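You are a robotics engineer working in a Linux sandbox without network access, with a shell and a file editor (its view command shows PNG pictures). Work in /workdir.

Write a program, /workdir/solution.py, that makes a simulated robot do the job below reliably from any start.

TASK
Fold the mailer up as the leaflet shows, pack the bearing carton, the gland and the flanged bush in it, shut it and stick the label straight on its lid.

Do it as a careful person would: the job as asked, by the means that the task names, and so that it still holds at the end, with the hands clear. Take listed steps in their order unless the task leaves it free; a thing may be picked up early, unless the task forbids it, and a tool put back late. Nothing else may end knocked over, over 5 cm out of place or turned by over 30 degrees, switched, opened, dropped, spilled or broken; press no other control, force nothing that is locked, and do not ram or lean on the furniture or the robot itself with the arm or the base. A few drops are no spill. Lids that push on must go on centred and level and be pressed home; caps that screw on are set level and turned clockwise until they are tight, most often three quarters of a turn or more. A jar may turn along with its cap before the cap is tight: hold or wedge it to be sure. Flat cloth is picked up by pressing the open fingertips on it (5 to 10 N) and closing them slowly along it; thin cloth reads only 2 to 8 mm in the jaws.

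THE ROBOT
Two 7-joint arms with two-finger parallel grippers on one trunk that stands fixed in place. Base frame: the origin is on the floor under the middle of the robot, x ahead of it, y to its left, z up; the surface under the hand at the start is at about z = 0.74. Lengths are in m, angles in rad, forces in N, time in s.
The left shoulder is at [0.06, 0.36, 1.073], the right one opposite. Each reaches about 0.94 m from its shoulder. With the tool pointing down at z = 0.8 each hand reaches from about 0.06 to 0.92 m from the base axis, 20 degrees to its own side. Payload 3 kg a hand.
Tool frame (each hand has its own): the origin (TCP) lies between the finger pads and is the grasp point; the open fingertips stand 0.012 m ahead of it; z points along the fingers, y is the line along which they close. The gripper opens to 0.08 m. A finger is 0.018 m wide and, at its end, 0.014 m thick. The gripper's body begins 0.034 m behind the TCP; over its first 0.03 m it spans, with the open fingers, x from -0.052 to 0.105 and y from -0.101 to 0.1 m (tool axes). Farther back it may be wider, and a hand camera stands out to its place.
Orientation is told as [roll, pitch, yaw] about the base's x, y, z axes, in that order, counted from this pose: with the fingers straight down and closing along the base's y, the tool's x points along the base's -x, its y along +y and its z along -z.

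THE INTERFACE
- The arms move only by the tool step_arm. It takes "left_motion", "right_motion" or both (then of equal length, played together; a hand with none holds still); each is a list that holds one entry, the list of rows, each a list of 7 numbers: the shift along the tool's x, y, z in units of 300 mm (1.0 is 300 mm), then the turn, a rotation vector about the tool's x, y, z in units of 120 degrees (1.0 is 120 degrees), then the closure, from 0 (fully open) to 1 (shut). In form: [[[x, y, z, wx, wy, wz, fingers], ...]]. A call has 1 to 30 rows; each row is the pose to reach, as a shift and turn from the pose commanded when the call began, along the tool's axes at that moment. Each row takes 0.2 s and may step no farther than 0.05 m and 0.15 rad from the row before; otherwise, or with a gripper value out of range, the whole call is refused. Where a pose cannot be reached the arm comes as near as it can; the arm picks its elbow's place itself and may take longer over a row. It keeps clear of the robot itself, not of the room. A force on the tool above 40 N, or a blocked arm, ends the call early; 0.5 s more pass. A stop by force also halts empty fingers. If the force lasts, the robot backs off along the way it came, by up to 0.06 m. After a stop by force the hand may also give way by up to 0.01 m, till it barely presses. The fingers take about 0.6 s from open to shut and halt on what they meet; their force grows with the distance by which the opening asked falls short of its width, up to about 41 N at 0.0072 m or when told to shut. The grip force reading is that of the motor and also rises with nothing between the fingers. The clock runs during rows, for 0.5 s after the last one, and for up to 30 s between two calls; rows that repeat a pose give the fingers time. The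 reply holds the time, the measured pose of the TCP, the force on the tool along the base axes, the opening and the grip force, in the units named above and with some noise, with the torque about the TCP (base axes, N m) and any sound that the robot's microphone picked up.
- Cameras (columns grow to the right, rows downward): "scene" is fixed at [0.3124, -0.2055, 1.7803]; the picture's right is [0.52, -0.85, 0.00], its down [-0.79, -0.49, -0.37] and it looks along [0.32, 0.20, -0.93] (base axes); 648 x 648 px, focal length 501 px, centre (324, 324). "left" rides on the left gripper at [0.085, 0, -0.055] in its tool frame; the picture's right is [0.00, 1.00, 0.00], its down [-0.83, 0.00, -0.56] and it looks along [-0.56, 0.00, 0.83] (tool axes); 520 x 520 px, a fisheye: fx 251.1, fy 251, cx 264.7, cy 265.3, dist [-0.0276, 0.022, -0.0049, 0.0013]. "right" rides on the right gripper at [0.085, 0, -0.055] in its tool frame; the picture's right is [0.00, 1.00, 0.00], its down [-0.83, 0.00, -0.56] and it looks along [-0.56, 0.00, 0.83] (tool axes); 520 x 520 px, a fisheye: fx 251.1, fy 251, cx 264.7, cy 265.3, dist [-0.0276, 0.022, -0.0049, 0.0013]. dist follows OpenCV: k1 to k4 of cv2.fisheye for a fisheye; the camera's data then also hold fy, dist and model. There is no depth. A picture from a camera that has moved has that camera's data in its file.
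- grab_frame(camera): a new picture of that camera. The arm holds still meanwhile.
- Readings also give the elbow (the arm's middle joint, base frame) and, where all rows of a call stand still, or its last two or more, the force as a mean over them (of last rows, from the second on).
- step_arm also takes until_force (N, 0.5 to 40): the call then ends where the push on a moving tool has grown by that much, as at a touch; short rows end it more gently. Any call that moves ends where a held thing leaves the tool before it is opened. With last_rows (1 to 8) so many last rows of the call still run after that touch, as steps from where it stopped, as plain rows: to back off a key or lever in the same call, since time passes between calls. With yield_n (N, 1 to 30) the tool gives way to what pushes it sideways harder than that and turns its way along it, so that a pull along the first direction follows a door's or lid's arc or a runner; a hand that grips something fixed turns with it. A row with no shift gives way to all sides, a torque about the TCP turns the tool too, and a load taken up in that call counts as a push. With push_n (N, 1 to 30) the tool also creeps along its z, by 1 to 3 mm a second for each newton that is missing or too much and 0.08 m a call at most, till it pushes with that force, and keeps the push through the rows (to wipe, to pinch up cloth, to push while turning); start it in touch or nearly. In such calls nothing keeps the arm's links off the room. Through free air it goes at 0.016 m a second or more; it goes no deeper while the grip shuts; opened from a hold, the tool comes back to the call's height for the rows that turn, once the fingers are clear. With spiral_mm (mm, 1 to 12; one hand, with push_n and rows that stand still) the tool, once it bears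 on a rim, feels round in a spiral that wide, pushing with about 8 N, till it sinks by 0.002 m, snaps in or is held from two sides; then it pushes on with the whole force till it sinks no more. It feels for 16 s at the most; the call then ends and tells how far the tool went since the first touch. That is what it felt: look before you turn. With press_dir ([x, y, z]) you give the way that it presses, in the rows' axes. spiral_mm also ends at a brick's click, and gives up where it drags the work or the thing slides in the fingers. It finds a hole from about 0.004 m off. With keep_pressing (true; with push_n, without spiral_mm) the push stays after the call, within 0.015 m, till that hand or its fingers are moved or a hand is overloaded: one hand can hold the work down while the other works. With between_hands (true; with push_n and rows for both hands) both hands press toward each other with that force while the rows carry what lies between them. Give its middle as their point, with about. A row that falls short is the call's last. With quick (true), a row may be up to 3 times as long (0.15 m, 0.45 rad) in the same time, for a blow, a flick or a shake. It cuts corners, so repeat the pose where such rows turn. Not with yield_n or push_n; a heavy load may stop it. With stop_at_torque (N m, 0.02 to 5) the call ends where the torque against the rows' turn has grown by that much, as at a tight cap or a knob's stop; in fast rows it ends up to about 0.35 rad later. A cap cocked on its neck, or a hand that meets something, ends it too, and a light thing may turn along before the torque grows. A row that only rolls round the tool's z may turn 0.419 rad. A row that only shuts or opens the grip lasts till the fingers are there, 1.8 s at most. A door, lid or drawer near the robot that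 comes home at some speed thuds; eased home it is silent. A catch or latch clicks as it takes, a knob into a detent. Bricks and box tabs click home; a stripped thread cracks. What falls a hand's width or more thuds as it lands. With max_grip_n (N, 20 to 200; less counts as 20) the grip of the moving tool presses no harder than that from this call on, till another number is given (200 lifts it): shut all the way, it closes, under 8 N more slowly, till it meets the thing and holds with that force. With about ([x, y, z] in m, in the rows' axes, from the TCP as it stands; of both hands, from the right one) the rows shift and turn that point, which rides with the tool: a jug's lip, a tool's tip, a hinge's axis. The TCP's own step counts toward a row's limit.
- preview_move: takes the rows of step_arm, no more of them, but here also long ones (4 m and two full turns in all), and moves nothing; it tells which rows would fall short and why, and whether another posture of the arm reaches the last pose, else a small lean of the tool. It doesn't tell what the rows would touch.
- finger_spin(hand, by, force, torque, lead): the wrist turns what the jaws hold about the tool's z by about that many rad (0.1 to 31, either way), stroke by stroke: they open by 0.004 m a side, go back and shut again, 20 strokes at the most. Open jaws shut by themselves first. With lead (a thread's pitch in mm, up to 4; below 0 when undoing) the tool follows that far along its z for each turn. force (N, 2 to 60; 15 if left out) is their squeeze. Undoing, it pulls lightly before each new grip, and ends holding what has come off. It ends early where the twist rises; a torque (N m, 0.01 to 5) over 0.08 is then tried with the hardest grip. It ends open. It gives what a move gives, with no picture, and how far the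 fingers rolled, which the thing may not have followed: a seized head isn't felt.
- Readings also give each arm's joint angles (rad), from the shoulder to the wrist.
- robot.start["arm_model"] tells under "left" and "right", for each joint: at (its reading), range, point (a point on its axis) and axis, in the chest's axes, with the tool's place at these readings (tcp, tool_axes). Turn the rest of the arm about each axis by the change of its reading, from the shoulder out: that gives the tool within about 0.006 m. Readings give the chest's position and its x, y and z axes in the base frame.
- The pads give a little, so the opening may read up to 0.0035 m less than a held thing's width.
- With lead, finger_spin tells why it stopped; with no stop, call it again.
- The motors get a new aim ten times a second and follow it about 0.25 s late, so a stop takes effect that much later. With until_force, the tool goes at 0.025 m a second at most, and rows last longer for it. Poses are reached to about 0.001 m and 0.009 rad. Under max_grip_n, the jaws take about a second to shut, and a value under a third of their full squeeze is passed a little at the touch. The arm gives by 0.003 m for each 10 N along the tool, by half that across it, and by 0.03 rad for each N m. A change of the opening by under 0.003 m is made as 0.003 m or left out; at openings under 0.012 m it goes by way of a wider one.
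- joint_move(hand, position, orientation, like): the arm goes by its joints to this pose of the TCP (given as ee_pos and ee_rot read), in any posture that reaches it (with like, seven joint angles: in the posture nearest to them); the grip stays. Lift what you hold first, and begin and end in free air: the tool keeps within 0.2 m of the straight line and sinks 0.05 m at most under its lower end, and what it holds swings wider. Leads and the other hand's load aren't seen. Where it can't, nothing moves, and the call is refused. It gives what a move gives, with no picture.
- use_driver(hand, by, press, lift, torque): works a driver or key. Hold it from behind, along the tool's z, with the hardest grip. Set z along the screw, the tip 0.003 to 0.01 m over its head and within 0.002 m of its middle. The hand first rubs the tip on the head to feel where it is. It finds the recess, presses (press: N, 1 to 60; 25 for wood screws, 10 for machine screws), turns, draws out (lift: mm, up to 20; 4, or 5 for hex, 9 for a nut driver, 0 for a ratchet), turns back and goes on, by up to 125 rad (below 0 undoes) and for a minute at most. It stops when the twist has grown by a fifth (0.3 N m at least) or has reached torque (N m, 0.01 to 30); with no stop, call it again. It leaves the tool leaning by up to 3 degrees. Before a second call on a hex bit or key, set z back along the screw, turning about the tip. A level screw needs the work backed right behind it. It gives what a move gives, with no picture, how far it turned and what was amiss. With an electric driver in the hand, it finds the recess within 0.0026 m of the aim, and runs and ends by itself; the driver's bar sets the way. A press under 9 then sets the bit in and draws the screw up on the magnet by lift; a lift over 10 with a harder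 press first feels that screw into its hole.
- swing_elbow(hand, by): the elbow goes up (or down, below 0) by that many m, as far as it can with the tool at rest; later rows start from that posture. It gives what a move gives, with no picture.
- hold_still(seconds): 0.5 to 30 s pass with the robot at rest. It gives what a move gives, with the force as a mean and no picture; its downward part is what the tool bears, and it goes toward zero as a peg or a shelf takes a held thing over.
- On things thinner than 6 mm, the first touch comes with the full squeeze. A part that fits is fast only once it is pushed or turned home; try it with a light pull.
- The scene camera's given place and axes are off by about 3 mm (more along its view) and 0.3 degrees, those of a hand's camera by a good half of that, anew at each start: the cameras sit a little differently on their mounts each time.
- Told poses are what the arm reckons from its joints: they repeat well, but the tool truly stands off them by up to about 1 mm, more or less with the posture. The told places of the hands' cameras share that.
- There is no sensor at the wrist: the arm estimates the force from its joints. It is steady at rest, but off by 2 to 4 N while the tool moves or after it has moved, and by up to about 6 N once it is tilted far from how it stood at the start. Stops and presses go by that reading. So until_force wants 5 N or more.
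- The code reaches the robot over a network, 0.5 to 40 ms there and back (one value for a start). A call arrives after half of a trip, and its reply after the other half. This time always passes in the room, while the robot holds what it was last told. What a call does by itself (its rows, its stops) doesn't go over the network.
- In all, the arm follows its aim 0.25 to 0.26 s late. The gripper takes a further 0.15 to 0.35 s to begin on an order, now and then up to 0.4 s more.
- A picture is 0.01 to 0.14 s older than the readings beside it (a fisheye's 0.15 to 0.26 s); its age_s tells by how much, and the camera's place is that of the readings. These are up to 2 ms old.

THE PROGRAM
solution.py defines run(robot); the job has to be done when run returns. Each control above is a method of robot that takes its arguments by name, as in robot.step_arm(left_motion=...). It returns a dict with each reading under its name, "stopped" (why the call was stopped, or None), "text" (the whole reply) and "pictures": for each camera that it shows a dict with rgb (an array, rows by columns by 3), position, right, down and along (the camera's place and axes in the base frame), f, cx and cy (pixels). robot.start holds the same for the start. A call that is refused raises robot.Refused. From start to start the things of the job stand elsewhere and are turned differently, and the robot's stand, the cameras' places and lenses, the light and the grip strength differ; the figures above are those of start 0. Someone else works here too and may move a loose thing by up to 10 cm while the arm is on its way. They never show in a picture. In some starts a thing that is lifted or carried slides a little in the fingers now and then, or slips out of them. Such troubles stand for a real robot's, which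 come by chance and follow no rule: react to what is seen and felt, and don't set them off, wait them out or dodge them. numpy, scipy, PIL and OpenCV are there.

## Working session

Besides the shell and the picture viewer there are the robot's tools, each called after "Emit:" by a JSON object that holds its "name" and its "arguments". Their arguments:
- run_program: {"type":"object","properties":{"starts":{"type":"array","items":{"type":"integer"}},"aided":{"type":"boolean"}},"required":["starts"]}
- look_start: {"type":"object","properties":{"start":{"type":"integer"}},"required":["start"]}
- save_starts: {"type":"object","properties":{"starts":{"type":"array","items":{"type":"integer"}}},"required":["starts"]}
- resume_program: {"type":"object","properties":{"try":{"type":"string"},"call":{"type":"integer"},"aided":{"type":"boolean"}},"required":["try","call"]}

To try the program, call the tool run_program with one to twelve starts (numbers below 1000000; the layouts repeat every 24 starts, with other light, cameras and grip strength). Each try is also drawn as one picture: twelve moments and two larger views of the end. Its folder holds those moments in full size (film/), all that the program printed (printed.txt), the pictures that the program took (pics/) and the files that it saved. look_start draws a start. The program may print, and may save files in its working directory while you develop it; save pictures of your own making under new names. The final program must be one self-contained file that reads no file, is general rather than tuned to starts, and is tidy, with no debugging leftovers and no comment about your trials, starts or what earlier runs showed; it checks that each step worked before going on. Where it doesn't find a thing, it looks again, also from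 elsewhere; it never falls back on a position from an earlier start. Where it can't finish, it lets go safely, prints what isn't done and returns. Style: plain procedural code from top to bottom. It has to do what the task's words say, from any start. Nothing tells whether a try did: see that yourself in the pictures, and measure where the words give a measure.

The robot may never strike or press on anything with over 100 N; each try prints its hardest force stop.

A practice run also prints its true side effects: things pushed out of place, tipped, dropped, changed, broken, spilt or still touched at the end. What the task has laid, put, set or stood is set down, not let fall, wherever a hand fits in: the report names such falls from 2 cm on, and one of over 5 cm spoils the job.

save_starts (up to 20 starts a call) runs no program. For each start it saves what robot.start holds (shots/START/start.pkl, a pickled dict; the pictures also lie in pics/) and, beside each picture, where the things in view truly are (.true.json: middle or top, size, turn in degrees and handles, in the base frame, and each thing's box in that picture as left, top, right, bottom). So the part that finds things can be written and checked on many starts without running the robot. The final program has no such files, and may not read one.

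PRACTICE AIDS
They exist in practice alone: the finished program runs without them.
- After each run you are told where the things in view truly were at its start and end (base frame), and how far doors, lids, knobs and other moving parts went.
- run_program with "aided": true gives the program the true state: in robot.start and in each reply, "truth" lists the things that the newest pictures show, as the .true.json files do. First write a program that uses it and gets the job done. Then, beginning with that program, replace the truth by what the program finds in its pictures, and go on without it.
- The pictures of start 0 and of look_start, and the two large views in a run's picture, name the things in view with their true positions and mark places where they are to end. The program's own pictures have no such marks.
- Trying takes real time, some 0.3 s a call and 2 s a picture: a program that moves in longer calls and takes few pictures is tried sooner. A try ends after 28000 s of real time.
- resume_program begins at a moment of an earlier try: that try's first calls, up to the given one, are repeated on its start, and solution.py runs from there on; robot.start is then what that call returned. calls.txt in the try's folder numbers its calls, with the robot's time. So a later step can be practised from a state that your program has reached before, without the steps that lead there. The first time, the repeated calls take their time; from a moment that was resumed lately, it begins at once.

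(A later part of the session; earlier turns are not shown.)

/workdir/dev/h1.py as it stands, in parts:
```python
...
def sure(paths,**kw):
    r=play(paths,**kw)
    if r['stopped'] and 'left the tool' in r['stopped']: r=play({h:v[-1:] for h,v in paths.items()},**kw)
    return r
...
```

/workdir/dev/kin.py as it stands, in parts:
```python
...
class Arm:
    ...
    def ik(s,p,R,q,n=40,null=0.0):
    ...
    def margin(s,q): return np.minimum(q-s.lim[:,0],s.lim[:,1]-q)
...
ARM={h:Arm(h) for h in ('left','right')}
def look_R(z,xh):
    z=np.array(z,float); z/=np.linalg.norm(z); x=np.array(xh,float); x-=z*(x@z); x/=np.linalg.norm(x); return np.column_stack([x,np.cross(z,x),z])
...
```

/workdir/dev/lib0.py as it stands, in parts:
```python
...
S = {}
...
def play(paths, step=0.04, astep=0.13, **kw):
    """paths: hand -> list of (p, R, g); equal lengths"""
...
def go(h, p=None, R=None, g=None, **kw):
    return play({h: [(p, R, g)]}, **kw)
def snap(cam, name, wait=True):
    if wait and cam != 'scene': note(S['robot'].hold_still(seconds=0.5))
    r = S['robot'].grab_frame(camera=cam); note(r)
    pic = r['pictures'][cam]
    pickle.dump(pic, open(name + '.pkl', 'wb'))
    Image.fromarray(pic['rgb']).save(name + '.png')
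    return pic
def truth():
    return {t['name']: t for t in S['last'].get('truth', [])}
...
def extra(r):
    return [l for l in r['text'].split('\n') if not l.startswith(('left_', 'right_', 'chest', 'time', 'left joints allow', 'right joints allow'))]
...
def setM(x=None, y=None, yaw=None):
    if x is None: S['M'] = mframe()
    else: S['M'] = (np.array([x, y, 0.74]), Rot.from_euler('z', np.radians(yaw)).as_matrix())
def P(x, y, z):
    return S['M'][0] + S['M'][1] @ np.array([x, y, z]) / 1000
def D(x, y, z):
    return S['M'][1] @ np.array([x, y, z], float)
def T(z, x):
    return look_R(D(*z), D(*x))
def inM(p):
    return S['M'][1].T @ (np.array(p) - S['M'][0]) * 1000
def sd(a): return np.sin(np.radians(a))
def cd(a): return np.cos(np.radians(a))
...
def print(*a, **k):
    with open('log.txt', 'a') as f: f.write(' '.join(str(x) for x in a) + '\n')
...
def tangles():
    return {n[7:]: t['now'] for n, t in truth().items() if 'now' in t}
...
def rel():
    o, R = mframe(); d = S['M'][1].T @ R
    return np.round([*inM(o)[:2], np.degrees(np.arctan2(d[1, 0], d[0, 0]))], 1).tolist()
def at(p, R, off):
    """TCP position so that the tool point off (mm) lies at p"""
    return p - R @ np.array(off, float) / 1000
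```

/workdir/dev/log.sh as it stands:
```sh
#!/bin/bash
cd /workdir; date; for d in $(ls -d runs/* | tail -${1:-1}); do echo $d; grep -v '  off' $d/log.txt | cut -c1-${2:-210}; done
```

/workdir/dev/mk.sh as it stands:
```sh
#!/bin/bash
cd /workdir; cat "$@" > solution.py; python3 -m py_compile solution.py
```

```bash
cd /workdir; cat > dev/e13.py <<'EOF'
def lab(tag):
    t=truth().get('label'); r=S['last']
    print(tag,'R',np.round(inM(r['right_ee_pos']),1),'F',np.round(S['M'][1].T@r['right_wrist_force'],1),'g%.1f'%(r['right_finger_gap']*1000), t and (np.round(inM(t['centre']),1),t['yaw'],t['tilt'],t['foot_top_z'],t['size']),[l[:90] for l in extra(r) if l != 'taken' and 'by as much as was asked' not in l])
def main(robot):
    snap('right','a0'); t=truth()['label']; m=truth()['mailer']; setM(*t['centre'][:2],t['yaw']); L=52
    R=T([0,sd(L),-cd(L)],[1,0,0]); tip=lambda X,Y,z: at(P(X,Y,z),R,[0,0,12])
    go('right',P(0,-60,220),T([0,0,-1],[1,0,0]),0.6); go('right',tip(0,-70,140),R); go('right',tip(0,-70,76)); snap('right','a1'); lab('pre')
    go('right',tip(0,-26,76),step=0.015); snap('right','a2'); lab('in')
    play({'right':[(None,None,g) for g in (0.7,0.8,0.9,1,1,1)]}); snap('right','a3'); lab('shut')
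    for Y,z in ((-30,78),(-40,82),(-60,88),(-90,100),(-120,130)):
        go('right',tip(0,Y,z),step=0.005); snap('right','b%d'%-Y); lab('pull%d'%Y)
    snap('scene','s1')
    setM(*m['centre'][:2],m['yaw']); R=T([0,sd(40),-cd(40)],[1,0,0])
    go('right',tip(0,-26,130),R); go('left',P(-170,20,150),T([0.5,0,-0.8],[-1,0,0])); snap('left','c0'); lab('over')
    for z in (60,40,30,22):
        go('right',tip(0,-26,z),step=0.01); snap('left','c%d'%z); lab('z%d'%z)
EOF
dev/mk.sh dev/lib0.py dev/h1.py dev/e13.py
```

```text
(no output)
```

Emit:
{"name": "run_program", "arguments": {"starts": [4], "aided": true}}

```text
start 4: the program ran to its end; ended at 9 s after 6 calls; force stops 0; side effects: none; picture: runs/035_start4/film.png
truly, at the start (base frame, m): mailer middle [0.451, -0.084, 0.741], turned -91.0 degrees; bearing carton middle [0.571, 0.138, 0.748], turned 106.0 degrees; mailer inside top [0.455, -0.084, 0.743], turned -91.0 degrees; gland middle [0.397, 0.25, 0.748], turned 152.0 degrees; flanged bush middle [0.311, 0.153, 0.749], turned 173.0 degrees; label middle [0.534, -0.365, 0.815], turned -95.0 degrees; mailer right inner wall middle [0.447, -0.286, 0.741], turned to 0.0 degrees (shut 90.0, open 0.0); mailer right wall top middle [0.447, -0.25, 0.741], turned to 0.0 degrees (shut 90.0, open 0.0); label feeder middle [0.576, -0.369, 0.777], turned -95.0 degrees; mailer right outer wall middle [0.448, -0.215, 0.741], turned to -0.0 degrees (shut 90.0, open 0.0); mailer right back ear middle [0.539, -0.207, 0.741], turned to 0.0 degrees (shut 90.0, open 0.0); mailer left lid wing middle [0.636, 0.023, 0.741], turned to 0.0 degrees (shut 90.0, open 0.0); mailer left back ear middle [0.544, 0.036, 0.741], turned to 0.0 degrees (shut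 90.0, open 0.0); mailer left inner wall middle [0.456, 0.118, 0.741], turned to 0.0 degrees (shut 90.0, open 0.0); mailer right front ear middle [0.358, -0.203, 0.741], turned to -0.0 degrees (shut 90.0, open 0.0); mailer left wall top middle [0.455, 0.083, 0.741], turned to 0.0 degrees (shut 90.0, open 0.0)
truly, at the end (base frame, m): mailer middle [0.451, -0.084, 0.741], turned -91.0 degrees; bearing carton middle [0.571, 0.138, 0.748], turned 106.0 degrees; mailer inside top [0.455, -0.084, 0.743], turned -91.0 degrees; gland middle [0.397, 0.25, 0.748], turned 152.0 degrees; flanged bush middle [0.311, 0.153, 0.749], turned 173.0 degrees; label middle [0.534, -0.365, 0.815], turned -95.0 degrees; mailer right inner wall middle [0.447, -0.286, 0.741], turned to 0.0 degrees (shut 90.0, open 0.0); label feeder middle [0.576, -0.369, 0.777], turned -95.0 degrees; mailer right wall top middle [0.447, -0.25, 0.741], turned to 0.0 degrees (shut 90.0, open 0.0); mailer right outer wall middle [0.448, -0.215, 0.741], turned to -0.0 degrees (shut 90.0, open 0.0); mailer right back ear middle [0.539, -0.207, 0.741], turned to 0.0 degrees (shut 90.0, open 0.0); mailer right front ear middle [0.358, -0.203, 0.741], turned to -0.0 degrees (shut 90.0, open 0.0); mailer right lid wing middle [0.631, -0.199, 0.741], turned to 0.0 degrees (shut 90.0, open 0.0); mailer back wall middle [0.543, -0.086, 0.741], turned to -0.0 degrees (shut 90.0, open 0.0); mailer left lid wing middle [0.636, 0.023, 0.741], turned to 0.0 degrees (shut 90.0, open 0.0); mailer left back ear middle [0.544, 0.036, 0.741], turned to 0.0 degrees (shut 90.0, open 0.0)
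truly, parts that move: mailer right inner wall turns from 90 (shut) to 0 (open) degrees: 0 at the start, 0 to 0 on the way, 0 at the end; mailer right wall top turns from 90 (shut) to 0 (open) degrees: 0 at the start, 0 to 0 on the way, 0 at the end; mailer right outer wall turns from 90 (shut) to 0 (open) degrees: -0 at the start, -0 to -0 on the way, -0 at the end; mailer right back ear turns from 90 (shut) to 0 (open) degrees: 0 at the start, 0 to 0 on the way, 0 at the end; mailer left lid wing turns from 90 (shut) to 0 (open) degrees: 0 at the start, 0 to 0 on the way, 0 at the end; mailer left back ear turns from 90 (shut) to 0 (open) degrees: 0 at the start, 0 to 0 on the way, 0 at the end; mailer left inner wall turns from 90 (shut) to 0 (open) degrees: 0 at the start, 0 to 0 on the way, 0 at the end; mailer right front ear turns from 90 (shut) to 0 (open) degrees: -0 at the start, -0 to -0 on the way, -0 at the end
```

```bash
cd /workdir; dev/log.sh; cat dev/montage.py
```

```text
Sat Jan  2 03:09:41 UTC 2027
runs/035_start4
SHORT ['right hand out of reach, approached as far as the arm can: row 2 (row 2: joint 5 at its end (1 is at the shoulder); short by 0.016 m and 0.0 rad)']
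ABORT
import sys, numpy as np
from PIL import Image, ImageDraw
def montage(files, out, cols=3, size=None, crop=None):
    ims=[Image.open(f).convert('RGB') for f in files]
    if crop: ims=[i.crop(crop) for i in ims]
    if size: ims=[i.resize((size,int(size*i.size[1]/i.size[0])),Image.LANCZOS) for i in ims]
    w=max(i.size[0] for i in ims);h=max(i.size[1] for i in ims)
    rows=(len(ims)+cols-1)//cols
    M=Image.new('RGB',(w*cols,h*rows))
    for k,i in enumerate(ims):
        d=ImageDraw.Draw(i); d.text((3,3),'/'.join(files[k].split('/')[-3:]),fill=(255,255,0))
        M.paste(i,((k%cols)*w,(k//cols)*h))
    M.save(out)
if __name__=='__main__':
    montage(sys.argv[4:],sys.argv[1],int(sys.argv[2]),int(sys.argv[3]))
```

```bash
cd /workdir/dev; cat > /tmp/k.py <<'EOF'
import sys; sys.path.insert(0,'/workdir/dev')
from kin import *
import json
print(ARM['right'].lim, ARM['right'].q0)
rng=np.random.default_rng(0)
def bestr(h,p,R,n=12):
    a=ARM[h]; out=(-9,None)
    for k in range(n):
        q0=np.array([0.3,0.3,0,2.1,0,0.3,0])+rng.normal(size=7)*[0.6,0.4,0.6,0.3,1.0,0.5,1.5]
        q,e=a.ik(np.array(p),R,np.clip(q0,*a.lim.T),60,0.3)
        if e<2e-3 and a.margin(q).min()>out[0]: out=(a.margin(q).min(),q)
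    return out
for s in range(24):
    d=json.load(open(f'/workdir/shots/{s}/pics/000_scene.true.json'))+json.load(open(f'/workdir/shots/{s}/pics/000_right.true.json'))
    t={x['name']:x for x in d}
    if 'label' not in t: print(s,'no label'); continue
    t=t['label']; y=np.radians(t['yaw']); M=Rot.from_euler('z',y).as_matrix(); L=np.radians(52)
    p=np.array(t['centre'])+M@[0,-0.036,0.008]; o=[]
    for h in ('right','left'):
      for sx in (1,-1):
        R=look_R(M@[0,np.sin(L),-np.cos(L)],M@[sx,0,0]); m,q=bestr(h,p,R,6); o.append((round(m,2),None if q is None else np.round(q,1).tolist() if h=='right' and sx==1 else ''))
    print(s,np.round(p[:2],2),t['yaw'],o)
EOF
python3 /tmp/k.py
```

```text
[[-2.86234  2.86234]
 [-1.72788  1.72788]
 [-2.86234  2.86234]
 [ 0.10472  3.03687]
 [-2.86234  2.86234]
 [-0.57596  3.12414]
 [-3.64774  2.07694]] [ 0.09669 -0.2995   0.11519  2.54085  0.04433  0.89937  0.18064]Traceback (most recent call last):
  File "/tmp/k.py", line 14, in <module>
    d=json.load(open(f'/workdir/shots/{s}/pics/000_scene.true.json'))+json.load(open(f'/workdir/shots/{s}/pics/000_right.true.json'))
      ~~~~~~~~~~~~~~~~~~~~~~~~~~~~~~~~~~~~~~~~~~~~~~~~~~~~~~~~~~~~~~~^~~~~~~~~~~~~~~~~~~~~~~~~~~~~~~~~~~~~~~~~~~~~~~~~~~~~~~~~~~~~~~~
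TypeError: unsupported operand type(s) for +: 'dict' and 'dict'
```

```bash
cd /workdir/dev; python3 - <<'EOF'
import json,pickle
out={}
for s in range(24):
    t={}
    for c in ('left','right','scene'):
        d=json.load(open(f'/workdir/shots/{s}/pics/000_{c}.true.json'))
        for x in d['things']: t[x['name']]=x
    out[s]=t
pickle.dump(out,open('/workdir/dev/layouts.pkl','wb'))
EOF
sed -i "s#d=json.load.*#t=pickle.load(open('/workdir/dev/layouts.pkl','rb'))[s]#; /t={x\['name'\]/d" /tmp/k.py; python3 /tmp/k.py | tail -24
```

```text
0 [ 0.64 -0.44] -54.0 [(np.float64(0.08), [-1.1, 0.8, 1.0, 2.2, 1.6, 0.2, 2.0]), (np.float64(0.84), ''), (-9, None), (-9, None)]
1 [ 0.4 -0.4] -119.0 [(np.float64(0.12), [0.6, 0.1, -0.6, 2.9, -2.5, 0.7, 1.5]), (np.float64(0.11), ''), (np.float64(0.66), ''), (np.float64(0.63), '')]
2 [ 0.67 -0.29] -100.0 [(np.float64(0.37), [-0.3, 0.6, 0.4, 2.1, -2.5, 0.5, 1.0]), (np.float64(0.23), ''), (np.float64(0.07), ''), (np.float64(0.39), '')]
3 [ 0.59 -0.41] -85.0 [(np.float64(0.08), [-1.6, 1.2, 1.1, 2.4, -2.8, 0.6, -0.0]), (np.float64(0.0), ''), (-9, None), (-9, None)]
4 [ 0.5  -0.36] -95.0 [(np.float64(0.0), [-1.5, 0.8, 1.2, 2.7, -2.9, 0.8, 0.6]), (-9, None), (np.float64(0.52), ''), (np.float64(0.53), '')]
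5 [ 0.52 -0.39] -63.0 [(np.float64(0.27), [-0.5, 0.3, 0.3, 2.6, 2.3, 0.6, 1.8]), (-9, None), (-9, None), (-9, None)]
6 [ 0.63 -0.35] -58.0 [(np.float64(0.11), [-1.1, 1.0, 1.0, 2.4, -0.1, -0.5, -2.7]), (np.float64(0.67), ''), (-9, None), (-9, None)]
7 [ 0.42 -0.41] -89.0 [(-9, None), (-9, None), (-9, None), (-9, None)]
8 [ 0.56 -0.43] -64.0 [(np.float64(0.28), [-0.8, 0.4, 0.6, 2.4, 2.2, 0.5, 1.8]), (np.float64(0.6), ''), (-9, None), (-9, None)]
9 [ 0.34 -0.37] -79.0 [(-9, None), (-9, None), (np.float64(0.46), ''), (np.float64(0.45), '')]
10 [ 0.48 -0.33] -64.0 [(np.float64(0.32), [-0.4, 0.2, 0.3, 2.7, 2.5, 0.7, 1.7]), (np.float64(0.0), ''), (-9, None), (-9, None)]
11 [ 0.72 -0.32] -115.0 [(np.float64(0.76), [0.3, 0.6, -0.2, 1.9, -2.1, 0.4, 1.0]), (np.float64(0.76), ''), (-9, None), (-9, None)]
12 [ 0.54 -0.39] -89.0 [(-9, None), (np.float64(0.0), ''), (-9, None), (-9, None)]
13 [ 0.56 -0.38] -125.0 [(np.float64(0.61), [0.6, 0.4, -0.6, 2.4, -2.2, 0.5, 1.4]), (np.float64(0.61), ''), (np.float64(0.24), ''), (np.float64(0.41), '')]
14 [ 0.58 -0.38] -122.0 [(np.float64(0.46), [2.0, -0.8, -2.0, 2.5, -2.4, 1.1, 0.7]), (np.float64(0.54), ''), (-9, None), (np.float64(0.21), '')]
15 [ 0.52 -0.54] -108.0 [(np.float64(0.0), [-1.8, 1.0, 1.1, 2.5, -2.9, 0.6, 0.3]), (np.float64(0.01), ''), (-9, None), (-9, None)]
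16 [ 0.63 -0.39] -69.0 [(np.float64(0.02), [0.1, 0.5, -0.2, 2.3, 2.4, 0.6, 2.1]), (np.float64(0.5), ''), (-9, None), (-9, None)]
17 [ 0.51 -0.33] -100.0 [(np.float64(0.18), [-1.2, 0.7, 1.1, 2.7, -2.7, 0.9, 0.8]), (np.float64(0.16), ''), (np.float64(0.63), ''), (np.float64(0.66), '')]
18 [ 0.62 -0.37] -114.0 [(np.float64(0.45), [-0.4, 0.5, 0.4, 2.3, -2.4, 0.6, 1.0]), (np.float64(0.34), ''), (-9, None), (-9, None)]
19 [ 0.37 -0.51] -77.0 [(np.float64(0.23), [1.0, -0.5, -1.8, 2.8, 2.2, 0.4, 1.4]), (np.float64(0.14), ''), (-9, None), (-9, None)]
20 [ 0.53 -0.32] -104.0 [(np.float64(0.26), [-0.1, 0.3, 0.2, 2.5, -2.6, 0.6, 1.3]), (np.float64(0.28), ''), (np.float64(0.65), ''), (np.float64(0.65), '')]
21 [ 0.55 -0.44] -93.0 [(np.float64(0.09), [1.2, -1.6, -2.0, 2.6, -2.8, 0.8, -0.5]), (np.float64(0.07), ''), (-9, None), (-9, None)]
22 [ 0.69 -0.36] -82.0 [(np.float64(0.1), [-1.0, 1.0, 1.0, 2.0, -2.8, 0.4, 0.3]), (np.float64(0.19), ''), (-9, None), (-9, None)]
23 [ 0.46 -0.52] -87.0 [(np.float64(0.33), [-0.7, 0.2, 0.2, 2.7, 2.5, 0.7, 1.8]), (np.float64(0.37), ''), (-9, None), (-9, None)]
```

```bash
cd /workdir; sed -i 's/; L=52/; L=40/' dev/e13.py; dev/mk.sh dev/lib0.py dev/h1.py dev/e13.py
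```

```text
(no output)
```

Emit:
{"name": "run_program", "arguments": {"starts": [11], "aided": true}}

```text
start 11: the program ran to its end; ended at 33 s after 32 calls; force stops 0; side effects: sp label is still touched; picture: runs/036_start11/film.png
truly, at the start (base frame, m): mailer middle [0.63, 0.079, 0.741], turned -158.0 degrees; bearing carton middle [0.641, 0.389, 0.748], turned 103.0 degrees; mailer inside top [0.631, 0.076, 0.743], turned -158.0 degrees; gland middle [0.74, 0.455, 0.748], turned -9.0 degrees; flanged bush middle [0.471, 0.231, 0.749], turned -69.0 degrees; label middle [0.754, -0.337, 0.815], turned -115.0 degrees; mailer right lid wing middle [0.594, -0.131, 0.741], turned to 0.0 degrees (shut 90.0, open 0.0); mailer tuck flap middle [0.729, -0.169, 0.741], turned to -0.0 degrees (shut 90.0, open 0.0); mailer lid middle [0.697, -0.089, 0.741], turned to -0.0 degrees (shut 90.0, open 0.0); mailer front wall middle [0.596, 0.164, 0.741], turned to 0.0 degrees (shut 90.0, open 0.0); mailer right back ear middle [0.551, -0.049, 0.741], turned to 0.0 degrees (shut 90.0, open 0.0); mailer back wall middle [0.664, -0.006, 0.741], turned to -0.0 degrees (shut 90.0, open 0.0); mailer left front ear middle [0.709, 0.208, 0.741], turned to -0.0 degrees (shut 90.0, open 0.0); mailer left lid wing middle [0.801, -0.048, 0.741], turned to 0.0 degrees (shut 90.0, open 0.0); label feeder middle [0.793, -0.355, 0.777], turned -115.0 degrees; mailer right front ear middle [0.484, 0.118, 0.741], turned to -0.0 degrees (shut 90.0, open 0.0)
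truly, at the end (base frame, m): mailer middle [0.63, 0.079, 0.741], turned -158.0 degrees; bearing carton middle [0.641, 0.389, 0.748], turned 103.0 degrees; mailer inside top [0.631, 0.076, 0.743], turned -158.0 degrees; gland middle [0.74, 0.455, 0.748], turned -9.0 degrees; flanged bush middle [0.471, 0.231, 0.749], turned -69.0 degrees; label middle [0.632, 0.023, 0.85], turned -151.0 degrees; mailer back wall middle [0.664, -0.006, 0.741], turned to -0.0 degrees (shut 90.0, open 0.0); mailer right outer wall middle [0.508, 0.031, 0.741], turned to -0.0 degrees (shut 90.0, open 0.0); mailer right back ear middle [0.551, -0.049, 0.741], turned to 0.0 degrees (shut 90.0, open 0.0); mailer front wall middle [0.596, 0.164, 0.741], turned to 0.0 degrees (shut 90.0, open 0.0); mailer right wall top middle [0.475, 0.017, 0.741], turned to 0.0 degrees (shut 90.0, open 0.0); mailer lid middle [0.697, -0.089, 0.741], turned to -0.0 degrees (shut 90.0, open 0.0); mailer left back ear middle [0.776, 0.041, 0.741], turned to 0.0 degrees (shut 90.0, open 0.0); mailer right front ear middle [0.484, 0.118, 0.741], turned to -0.0 degrees (shut 90.0, open 0.0); mailer left outer wall middle [0.751, 0.128, 0.741], turned to -0.0 degrees (shut 90.0, open 0.0); mailer right lid wing middle [0.594, -0.131, 0.741], turned to 0.0 degrees (shut 90.0, open 0.0)
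truly, parts that move: mailer right lid wing turns from 90 (shut) to 0 (open) degrees: 0 at the start, 0 to 0 on the way, 0 at the end; mailer tuck flap turns from 90 (shut) to 0 (open) degrees: -0 at the start, -0 to -0 on the way, -0 at the end; mailer lid turns from 90 (shut) to 0 (open) degrees: -0 at the start, -0 to -0 on the way, -0 at the end; mailer front wall turns from 90 (shut) to 0 (open) degrees: 0 at the start, 0 to 0 on the way, 0 at the end; mailer right back ear turns from 90 (shut) to 0 (open) degrees: 0 at the start, 0 to 0 on the way, 0 at the end; mailer back wall turns from 90 (shut) to 0 (open) degrees: -0 at the start, -0 to -0 on the way, -0 at the end; mailer left front ear turns from 90 (shut) to 0 (open) degrees: -0 at the start, -0 to -0 on the way, -0 at the end; mailer left lid wing turns from 90 (shut) to 0 (open) degrees: 0 at the start, 0 to 0 on the way, 0 at the end
```

```bash
cd /workdir; dev/log.sh
```

```text
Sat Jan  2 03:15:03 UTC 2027
runs/036_start11
pre R [  0.2 -77.9  85.4] F [-1.1 -0.3  1.1] g32.1 (array([ 0.,  0., 75.]), -115.0, 0, [0.815, 0.816], [0.06, 0.08, 0.0]) []
in R [  0.2 -33.8  86. ] F [ 1.6  1.3 -0.1] g32.1 (array([ 0.,  0., 75.]), -115.0, 0, [0.815, 0.816], [0.06, 0.08, 0.0]) []
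shut R [  0.1 -30.6  91.9] F [ 2.   7.6 15.1] g0.6 (array([-0.2, -6.7, 95. ]), -116.0, 50, [0.815, 0.856], [0.06, 0.08, 0.0]) []
pull-30 R [ -0.  -37.8  87.2] F [-0.7  0.6 -0.3] g0.4 (array([  0.1, -12.1,  88. ]), -115.0, 44, [0.809, 0.847], [0.06, 0.08, 0.0]) []
pull-40 R [ -0.  -47.6  91.1] F [-0.5  1.5  0.7] g0.4 (array([  0.1, -14.3,  84. ]), -115.0, 6, [0.813, 0.834], [0.06, 0.08, 0.0]) []
pull-60 R [  0.6 -67.8  97.6] F [-0.6  1.6  1.3] g0.4 (array([ -0.1, -35.3,  88. ]), -115.0, 10, [0.815, 0.841], [0.06, 0.08, 0.0]) []
pull-90 R [  0.4 -98.7 109.6] F [-0.2  2.4  0.2] g0.4 (array([  0.6, -77. ,  80. ]), -115.0, 54, [0.788, 0.852], [0.06, 0.08, 0.0]) []
pull-120 R [   0.  -128.1  138.8] F [1.9 2.8 1.7] g0.4 (array([   0.2, -106.9,  110. ]), -115.0, 54, [0.818, 0.882], [0.06, 0.08, 0.0]) []
SHORT ['right hand out of reach, approached as far as the arm can: row 1 (row 1: the arm would meet the other arm; short by 0.029 m and 0.052 rad)']
ABORT
```

```bash
cd /workdir; r=runs/036_start11; python3 dev/montage.py dev/m.png 4 400 $r/a1.png $r/a2.png $r/a3.png $r/b30.png $r/b40.png $r/b60.png $r/b90.png $r/b120.png
```

```text
(no output)
```

View /workdir/dev/m.png

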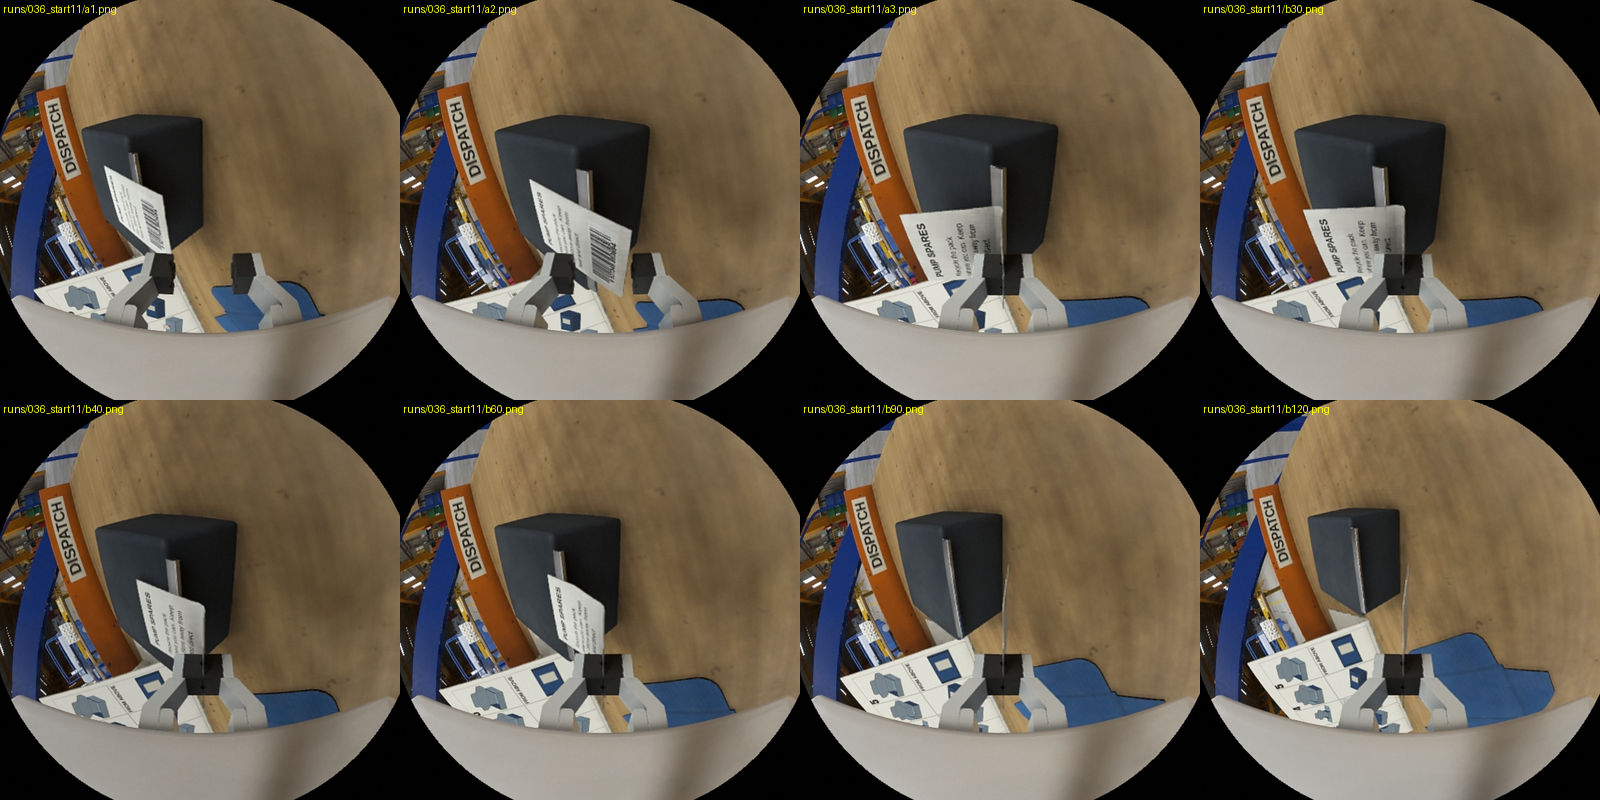

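```bash
cd /workdir; tail -8 runs/036_start11/calls.txt | cut -c1-150; cat > dev/e14.py <<'EOF'
def lab(tag):
    t=truth().get('label'); r=S['last']
    print(tag,'R',np.round(inM(r['right_ee_pos']),1),'F',np.round(S['M'][1].T@r['right_wrist_force'],1),'g%.1f'%(r['right_finger_gap']*1000), t and (np.round(inM(t['centre']),1),t['yaw'],t['tilt'],t['foot_top_z']),[l[:90] for l in extra(r) if l != 'taken' and 'by as much as was asked' not in l])
def main(robot):
    S['grip']['right']=1; setM(0.697,-0.089,-115); L=40
    R=T([0,sd(L),-cd(L)],[1,0,0]); tip=lambda X,Y,z: at(P(X,Y,z),R,[0,0,12])
    go('left',P(-300,0,300)); go('right',tip(0,-26,100),R); snap('right','c0'); lab('over')
    for Y,z in ((-26,60),(-26,50),(-26,40),(-26,30),(-26,22),(-26,16)):
        go('right',tip(0,Y,z),step=0.01); snap('right','c%d'%z); lab('z%d'%z)
    p=tip(0,-26,16)
    play({'right':[(p,R,0.9)]*3}); snap('right','d0'); lab('open')
    for d in (10,20,40):
        go('right',p+D(0,-d,0)/1000,step=0.005); snap('right','d%d'%d); lab('back%d'%d)
    go('right',p+D(0,-40,60)/1000); snap('right','d99'); lab('up')
EOF
dev/mk.sh dev/lib0.py dev/h1.py dev/e14.py
```

```text
25 24.8 s grab_frame
26 27.2 s step_arm
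27 28.3 s hold_still
28 28.3 s grab_frame
29 28.5 s grab_frame
30 31.6 s step_arm
31 33.1 s step_arm
32 33.1 s grab_frame
```

Emit:
{"name": "resume_program", "arguments": {"try": "036_start11", "call": 29, "aided": true}}

```text
start 11: the program ran to its end; ended at 60 s after 37 calls; force stops 0; side effects: none; picture: runs/037_start11/film.png
truly, at the start (base frame, m): mailer middle [0.63, 0.079, 0.741], turned -158.0 degrees; bearing carton middle [0.641, 0.389, 0.748], turned 103.0 degrees; mailer inside top [0.631, 0.076, 0.743], turned -158.0 degrees; gland middle [0.74, 0.455, 0.748], turned -9.0 degrees; flanged bush middle [0.471, 0.231, 0.749], turned -69.0 degrees; label middle [0.754, -0.337, 0.815], turned -115.0 degrees; mailer right lid wing middle [0.594, -0.131, 0.741], turned to 0.0 degrees (shut 90.0, open 0.0); mailer tuck flap middle [0.729, -0.169, 0.741], turned to -0.0 degrees (shut 90.0, open 0.0); mailer lid middle [0.697, -0.089, 0.741], turned to -0.0 degrees (shut 90.0, open 0.0); mailer front wall middle [0.596, 0.164, 0.741], turned to 0.0 degrees (shut 90.0, open 0.0); mailer right back ear middle [0.551, -0.049, 0.741], turned to 0.0 degrees (shut 90.0, open 0.0); mailer back wall middle [0.664, -0.006, 0.741], turned to -0.0 degrees (shut 90.0, open 0.0); mailer left front ear middle [0.709, 0.208, 0.741], turned to -0.0 degrees (shut 90.0, open 0.0); mailer left lid wing middle [0.801, -0.048, 0.741], turned to 0.0 degrees (shut 90.0, open 0.0); label feeder middle [0.793, -0.355, 0.777], turned -115.0 degrees; mailer right front ear middle [0.484, 0.118, 0.741], turned to -0.0 degrees (shut 90.0, open 0.0)
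truly, at the end (base frame, m): mailer middle [0.597, 0.094, 0.742], turned -159.0 degrees; bearing carton middle [0.641, 0.389, 0.748], turned 103.0 degrees; mailer inside top [0.599, 0.09, 0.743], turned -159.0 degrees; gland middle [0.74, 0.455, 0.748], turned -9.0 degrees; flanged bush middle [0.471, 0.231, 0.749], turned -69.0 degrees; label middle [0.656, -0.072, 0.743], turned -116.0 degrees; mailer lid middle [0.661, -0.076, 0.741], turned to 0.0 degrees (shut 90.0, open 0.0); mailer back wall middle [0.63, 0.008, 0.742], turned to -0.0 degrees (shut 90.0, open 0.0); mailer right lid wing middle [0.558, -0.116, 0.742], turned to 0.1 degrees (shut 90.0, open 0.0); mailer tuck flap middle [0.692, -0.157, 0.741], turned to -0.0 degrees (shut 90.0, open 0.0); mailer right back ear middle [0.516, -0.033, 0.742], turned to 0.1 degrees (shut 90.0, open 0.0); mailer left lid wing middle [0.766, -0.037, 0.742], turned to 0.0 degrees (shut 90.0, open 0.0); mailer left back ear middle [0.743, 0.052, 0.742], turned to 0.0 degrees (shut 90.0, open 0.0); mailer right outer wall middle [0.475, 0.048, 0.742], turned to 0.0 degrees (shut 90.0, open 0.0); mailer right wall top middle [0.441, 0.035, 0.742], turned to -0.0 degrees (shut 90.0, open 0.0); mailer left outer wall middle [0.72, 0.14, 0.742], turned to -0.0 degrees (shut 90.0, open 0.0)
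truly, parts that move: mailer right lid wing turns from 90 (shut) to 0 (open) degrees: 0 at the start, 0 to 0.1 on the way, 0.1 at the end; mailer tuck flap turns from 90 (shut) to 0 (open) degrees: -0 at the start, -0 to -0 on the way, -0 at the end; mailer lid turns from 90 (shut) to 0 (open) degrees: -0 at the start, -0 to -0 on the way, 0 at the end; mailer front wall turns from 90 (shut) to 0 (open) degrees: 0 at the start, 0 to 0 on the way, 0 at the end; mailer right back ear turns from 90 (shut) to 0 (open) degrees: 0 at the start, 0 to 0.1 on the way, 0.1 at the end; mailer back wall turns from 90 (shut) to 0 (open) degrees: -0 at the start, -0 to -0 on the way, -0 at the end; mailer left front ear turns from 90 (shut) to 0 (open) degrees: -0 at the start, -0 to -0 on the way, -0 at the end; mailer left lid wing turns from 90 (shut) to 0 (open) degrees: 0 at the start, 0 to 0 on the way, 0 at the end
```

```bash
cd /workdir; dev/log.sh; r=$(ls -d runs/* | tail -1); python3 dev/montage.py dev/m.png 4 400 $r/c50.png $r/c30.png $r/c16.png $r/d0.png $r/d10.png $r/d20.png $r/d40.png $r/d99.png
```

```text
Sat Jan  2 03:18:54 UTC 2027
runs/037_start11
over R [  0.3 -32.8 109. ] F [1.8 2.  1. ] g0.4 (array([ -0.3, -11.2,  80. ]), -115.0, 54, [0.788, 0.852]) []
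z60 R [ -0.1 -33.1  69.6] F [0.9 1.9 2.4] g0.4 (array([ -0.3, -11.2,  40. ]), -115.0, 54, [0.748, 0.812]) []
z50 R [ -0.3 -33.   59. ] F [ 0.4  1.6 -0.8] g0.4 (array([-0.7, -8. , 33. ]), -115.0, 47, [0.743, 0.802]) []
z40 R [ -0.4 -33.1  49.8] F [1.8 2.4 0.9] g0.4 (array([-0.1, -4.5, 28. ]), -115.0, 37, [0.743, 0.793]) []
z30 R [ -0.4 -33.   39.7] F [0.  3.  2.6] g0.4 (array([-0.1, -2.2, 23. ]), -115.0, 27, [0.743, 0.783]) []
z22 R [ -0.5 -33.   34.6] F [-0.5  2.2  8.7] g0.4 (array([-0.5, -1.3, 20. ]), -115.0, 23, [0.743, 0.777]) []
z16 R [ -0.5 -32.5  32.7] F [-0.7  5.4 15.9] g0.4 (array([-0.9, -0.4, 19. ]), -115.0, 22, [0.743, 0.776]) []
open R [ -0.4 -32.5  32.7] F [1.5 1.3 1.9] g8.8 (array([-1. , -2.7, 18. ]), -115.0, 24, [0.743, 0.773]) []
back10 R [ -0.5 -40.5  32.7] F [-0.4  8.1 16.7] g8.8 (array([ -0.7, -10.3,  18. ]), -115.0, 25, [0.743, 0.773]) []
back20 R [ -0.  -50.3  33. ] F [-1.   8.9 16.6] g8.8 (array([  0.4, -19.7,  18. ]), -116.0, 25, [0.743, 0.773]) []
back40 R [ -1.  -70.8  33. ] F [ 0.8  7.8 16. ] g8.8 (array([  0.7, -39.4,  18. ]), -116.0, 25, [0.743, 0.772]) []
up R [ -0.5 -73.   85.1] F [-0.3  2.1 -0.3] g8.8 (array([  1.9, -44.3,   3. ]), -116.0, 0, [0.743, 0.744]) []
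```

View /workdir/dev/m.png

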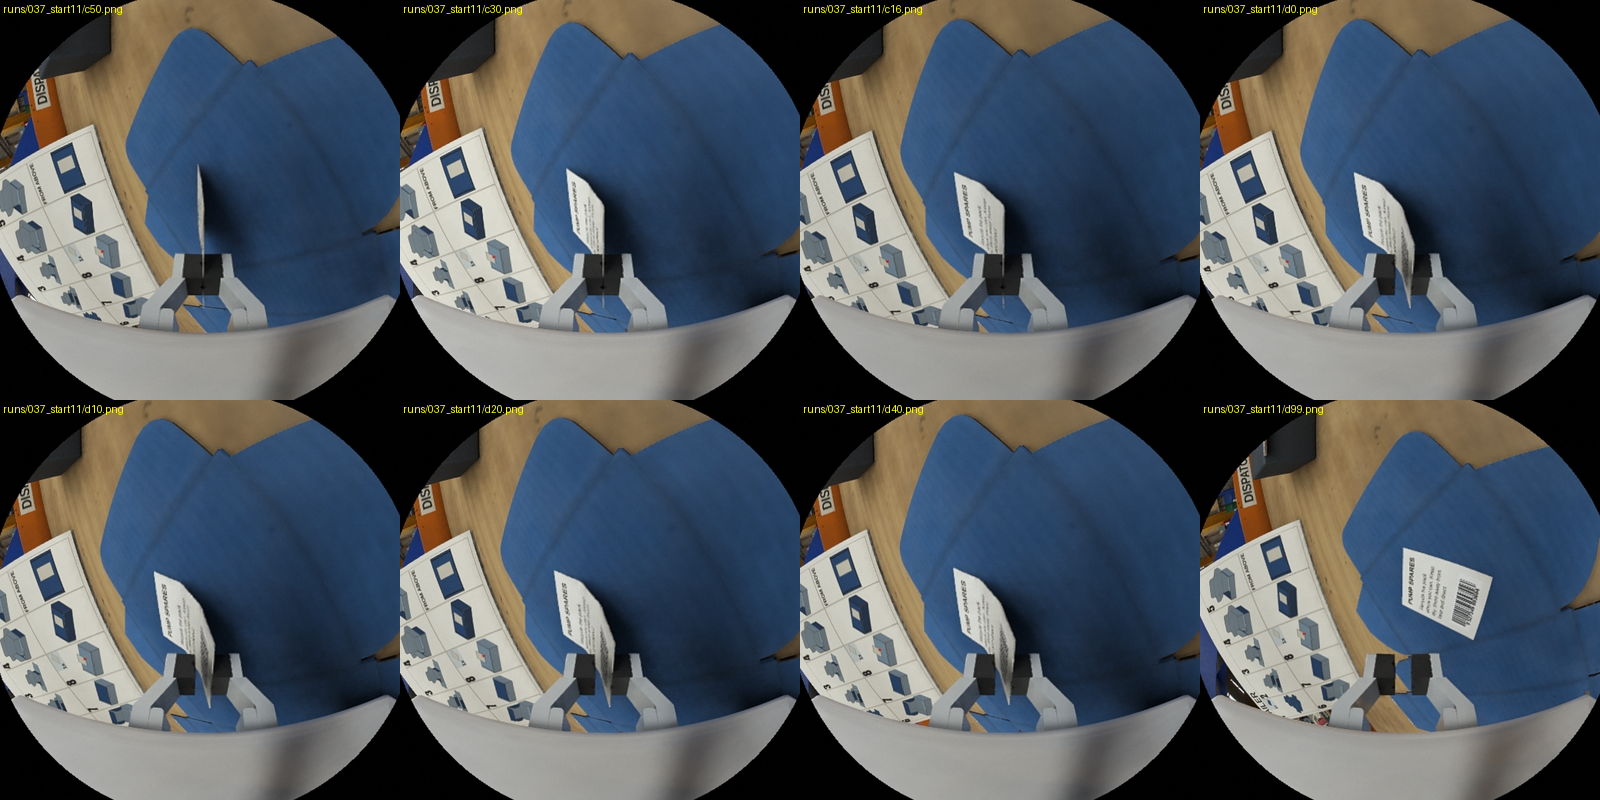

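```bash
cd /workdir; wc -c dev/e[1-5].py dev/e7.py dev/e11.py; cat dev/e2.py | cut -c1-260; cat dev/e11.py | cut -c1-260
```

```text
 726 dev/e1.py
1588 dev/e2.py
1556 dev/e3.py
2074 dev/e4.py
2065 dev/e5.py
1337 dev/e7.py
 623 dev/e11.py
9969 total
def run(robot):
    init(robot); setM()
    RL=T([0.47,0,-1],[-1,0,0]); XR=75
    def pose(y,z,t):
        R=T([0,sd(t),-cd(t)],[1,0,0]); return (at(P(XR,y,z),R,[0,40*np.sign((R.T@D(0,-1,0))[1]),12]),R,0)
    def info(tag=''):
        p,R=measured('right'); off=np.array([0,40*np.sign((R.T@D(0,-1,0))[1]),12])/1000
        tip=inM(p+R@off); A=tangles(); e=64.5*sd(A['front wall'])
        F=S['M'][1].T@S['last']['right_wrist_force']; FL=S['M'][1].T@S['last']['left_wrist_force']
        print(tag,' tip y %.1f z %.1f edge z %.1f d %.1f | F %.1f %.1f L %.1f %.1f | M %s'%(tip[1],tip[2],e,tip[2]-e,F[1],F[2],FL[1],FL[2],rel()),A['front wall'],A.get('back wall'),[l[:100] for l in extra(S['last'])])
    play({'left':[(P(-60,0,120),RL,0),(P(-25,0,25),RL,0)],'right':[pose(-130,100,2.5),pose(-130,30,2.5)]})
    snap('right','a0'); snap('scene','s0')
    for k,top in enumerate((10,20,35)):
        setM(); a0=tangles()['front wall']; print('try',k,a0)
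        z0=-0.2
        play({'right':[pose(-129,8,2.5),pose(-128,z0,2.5),pose(-126,z0,2.5)],'left':[(P(-25,0,20),RL,0),(P(-25,0,9),RL,0),(P(-25,0,9),RL,0)]},step=0.008); info()
        L=64.5-2.5
        play({'right':[pose(-59-L*cd(a0),z0,2.5)]},step=0.002); info()
        for th in (2,4,7,10,15,20,25,30,35):
            if th>top: break
            if th<a0+1: continue
            play({'right':[pose(-59-(L-th/20)*cd(th)-1.5*sd(th),z0+64.5*(sd(th)-sd(a0)),2.5)]},step=0.003); info(th)
            if th>5 and tangles()['front wall']<th/2: break
        play({'right':[pose(-140,30,2.5)]}); go('left',P(-25,0,22)); info('released')
def main(robot):
    snap('right','a0'); snap('left','a1'); snap('scene','s0'); setM(); st('start'); p,R=measured('right'); print(np.round(S['M'][1].T@R,2).tolist())
    for s in (1,-1): print(np.round(inM(p+R@np.array([0,s*0.04,0.012])),1))
    W=lambda a: (p+D(0,-48*(cd(a)-cd(140)),48*(sd(a)-sd(140)))/1000,R,0)
    for a in (145,150,155,160,165,170,175):
        r=play({'right':[W(a)]*2}); st('a%d'%a)
        if r['stopped'] or S['last']['right_wrist_force'][2]>28: break
    note(robot.hold_still(seconds=8)); st('held')
    play({'right':[W(b) for b in range(a,60,-10)]},step=0.012); st('rest'); snap('scene','s1')
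```

```bash
cd /workdir; cat > dev/e15.py <<'EOF'
def sr(tag,h='right',keys=('front wall','back wall')):
    r=S['last']; A=tangles()
    print(tag,h[0],np.round(inM(r[h+'_ee_pos']),1),'F',np.round(S['M'][1].T@r[h+'_wrist_force'],1),'g%.1f f%.0f'%(r[h+'_finger_gap']*1000,r[h+'_finger_force']),'M',rel(),[A.get(k) for k in keys],[l[:90] for l in extra(r) if l != 'taken' and 'by as much as was asked' not in l])
def main(robot):
    snap('right','a0'); snap('scene','s0'); setM()
    def pose(Yin,z,lam,g,X=0):
        R=T([0,-sd(lam),-cd(lam)],[1,0,0]); s=np.sign((R.T@D(0,1,0))[1])
        return at(P(X,Yin,z+14*max(0,sd(lam))),R,[0,s*g/2,12]),R,1-g/80
    play({'right':[pose(-47,120,-2.2,80),pose(-47,15,-2.2,80)]}); snap('right','a1'); sr('above')
    play({'right':[pose(-47,2,-2.2,80)]*2},step=0.005); sr('touch')
    play({'right':[pose(-47,-2,-2.2,80)]*2},step=0.005); sr('press')
    for Yin,lam,g in ((-50,-2.2,74),(-51.5,-2.2,71),(-52,3,70),(-53,8,68),(-54,14,66),(-55,22,63),(-55,30,60)):
        sure({'right':[pose(Yin,-2,lam,g)]*2},astep=0.04); sr('l%d g%d'%(lam,g))
        if lam in (8,30): snap('right','b%d'%lam)
    for Yin,lam,g in ((-55,22,48),(-56,12,32),(-56,4,16),(-57,0,6)):
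        sure({'right':[pose(Yin,-1,lam,g)]*2},astep=0.04); sr('l%d g%d'%(lam,g))
    snap('right','c')
EOF
dev/mk.sh dev/lib0.py dev/h1.py dev/e15.py
```

```text
(no output)
```

Emit:
{"name": "run_program", "arguments": {"starts": [4], "aided": true}}

```text
start 4: the program ran to its end; ended at 28 s after 25 calls; force stops 1, the hardest at 40 N; side effects: sp box is still touched; sp box front is still touched; picture: runs/038_start4/film.png
truly, at the start (base frame, m): mailer middle [0.451, -0.084, 0.741], turned -91.0 degrees; bearing carton middle [0.571, 0.138, 0.748], turned 106.0 degrees; mailer inside top [0.455, -0.084, 0.743], turned -91.0 degrees; gland middle [0.397, 0.25, 0.748], turned 152.0 degrees; flanged bush middle [0.311, 0.153, 0.749], turned 173.0 degrees; label middle [0.534, -0.365, 0.815], turned -95.0 degrees; mailer right inner wall middle [0.447, -0.286, 0.741], turned to 0.0 degrees (shut 90.0, open 0.0); mailer right wall top middle [0.447, -0.25, 0.741], turned to 0.0 degrees (shut 90.0, open 0.0); label feeder middle [0.576, -0.369, 0.777], turned -95.0 degrees; mailer right outer wall middle [0.448, -0.215, 0.741], turned to -0.0 degrees (shut 90.0, open 0.0); mailer right back ear middle [0.539, -0.207, 0.741], turned to 0.0 degrees (shut 90.0, open 0.0); mailer left lid wing middle [0.636, 0.023, 0.741], turned to 0.0 degrees (shut 90.0, open 0.0); mailer left back ear middle [0.544, 0.036, 0.741], turned to 0.0 degrees (shut 90.0, open 0.0); mailer left inner wall middle [0.456, 0.118, 0.741], turned to 0.0 degrees (shut 90.0, open 0.0); mailer right front ear middle [0.358, -0.203, 0.741], turned to -0.0 degrees (shut 90.0, open 0.0); mailer left wall top middle [0.455, 0.083, 0.741], turned to 0.0 degrees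 (shut 90.0, open 0.0)
truly, at the end (base frame, m): mailer middle [0.445, -0.083, 0.742], turned -91.0 degrees; bearing carton middle [0.571, 0.138, 0.748], turned 106.0 degrees; mailer inside top [0.449, -0.083, 0.743], turned -91.0 degrees; gland middle [0.397, 0.25, 0.748], turned 152.0 degrees; flanged bush middle [0.311, 0.153, 0.749], turned 173.0 degrees; label middle [0.534, -0.365, 0.815], turned -95.0 degrees; mailer front wall middle [0.354, -0.081, 0.742], turned to 0.0 degrees (shut 90.0, open 0.0); mailer right front ear middle [0.352, -0.202, 0.742], turned to 0.0 degrees (shut 90.0, open 0.0); mailer left front ear middle [0.358, 0.04, 0.742], turned to 0.0 degrees (shut 90.0, open 0.0); mailer right outer wall middle [0.442, -0.214, 0.742], turned to 0.0 degrees (shut 90.0, open 0.0); mailer left outer wall middle [0.449, 0.048, 0.742], turned to 0.0 degrees (shut 90.0, open 0.0); mailer back wall middle [0.537, -0.085, 0.742], turned to -0.0 degrees (shut 90.0, open 0.0); mailer right wall top middle [0.441, -0.25, 0.742], turned to -0.0 degrees (shut 90.0, open 0.0); mailer left wall top middle [0.449, 0.084, 0.742], turned to -0.0 degrees (shut 90.0, open 0.0); mailer right back ear middle [0.533, -0.206, 0.742], turned to 0.0 degrees (shut 90.0, open 0.0); mailer left back ear middle [0.538, 0.036, 0.742], turned to 0.0 degrees (shut 90.0, open 0.0)
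truly, parts that move: mailer right inner wall turns from 90 (shut) to 0 (open) degrees: 0 at the start, 0 to 0 on the way, -0 at the end; mailer right wall top turns from 90 (shut) to 0 (open) degrees: 0 at the start, 0 to 0 on the way, -0 at the end; mailer right outer wall turns from 90 (shut) to 0 (open) degrees: -0 at the start, -0 to -0 on the way, 0 at the end; mailer right back ear turns from 90 (shut) to 0 (open) degrees: 0 at the start, 0 to 0 on the way, 0 at the end; mailer left lid wing turns from 90 (shut) to 0 (open) degrees: 0 at the start, 0 to 0 on the way, 0 at the end; mailer left back ear turns from 90 (shut) to 0 (open) degrees: 0 at the start, 0 to 0 on the way, 0 at the end; mailer left inner wall turns from 90 (shut) to 0 (open) degrees: 0 at the start, 0 to 0 on the way, -0 at the end; mailer right front ear turns from 90 (shut) to 0 (open) degrees: -0 at the start, -0 to -0 on the way, 0 at the end
```

```bash
cd /workdir; dev/log.sh
```

```text
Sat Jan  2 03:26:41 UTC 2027
runs/038_start4
above r [  0.2 -87.4  25.4] F [-0.6 -0.1  2.7] g80.0 f0 M [-0.1, 0.1, -0.1] [0.0, -0.0] []
touch r [ -0.6 -87.7  13.6] F [3.  3.1 4.5] g80.0 f0 M [-0.1, 0.1, -0.1] [0.0, -0.0] []
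press r [ -0.6 -87.6  13.4] F [ 4.5  1.7 16.2] g80.0 f0 M [-0.1, 0.1, -0.1] [0.0, -0.0] []
STOPPED stopped in row 2 (right hand): the force on the tool passed its limit at 40 N (the readings are from after the stop); the commanded pose is now the measured one
l-2 g74 r [ -1.2 -87.4  13.6] F [-0.1 -0.4  0.4] g74.0 f0 M [-0.7, -2.3, -0.1] [0.0, -0.0] ['stops so far: 1, the hardest at 40 N', 'stopped in row 2 (right hand): the force on the tool passed its limit at 40 N
l-2 g71 r [ -1.2 -86.3  13.4] F [ 0.6 -0.1 13. ] g70.5 f0 M [-0.7, -3.0, -0.1] [0.0, -0.0] ['stops so far: 1, the hardest at 40 N']
l3 g70 r [ -1.  -85.4  15.9] F [-0.8 -0.6  8.6] g70.5 f0 M [-0.7, -2.9, -0.1] [0.0, -0.0] ['stops so far: 1, the hardest at 40 N']
l8 g68 r [ -0.9 -83.2  20. ] F [0.1 3.9 5.7] g67.5 f0 M [-0.5, -3.4, -0.0] [0.0, 0.0] ['stops so far: 1, the hardest at 40 N']
l14 g66 r [ -1.  -80.8  24.8] F [-1.7  1.6  3. ] g67.3 f0 M [-0.5, -3.4, -0.0] [0.0, 0.0] ['stops so far: 1, the hardest at 40 N']
l22 g63 r [ -0.8 -77.   29.8] F [-2.2  2.2  7.4] g64.0 f0 M [-0.4, -4.2, -0.1] [0.0, 0.0] ['stops so far: 1, the hardest at 40 N']
l30 g60 r [ -0.7 -72.3  33.7] F [-1.   2.2  8.7] g59.5 f0 M [0.1, -5.8, -0.0] [0.0, 0.0] ['stops so far: 1, the hardest at 40 N']
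l22 g48 r [ -0.3 -71.2  26.8] F [-1.7 -0.4  6.2] g46.2 f0 M [0.3, -6.1, -0.0] [0.0, 0.0] ['stops so far: 1, the hardest at 40 N']
l12 g32 r [ -0.2 -68.9  19.8] F [ 3.  -1.8  8.4] g32.0 f0 M [-0.1, -5.8, -0.2] [0.0, -0.0] ['stops so far: 1, the hardest at 40 N']
l4 g16 r [  0.1 -63.5  15.5] F [ 2.3 -2.  10. ] g15.2 f0 M [-0.5, -6.1, -0.1] [0.0, -0.0] ['stops so far: 1, the hardest at 40 N']
l0 g6 r [  0.1 -59.4  14.8] F [ 3.4 -1.1 10.1] g6.0 f0 M [-0.7, -5.8, -0.1] [0.0, -0.0] ['stops so far: 1, the hardest at 40 N']
```

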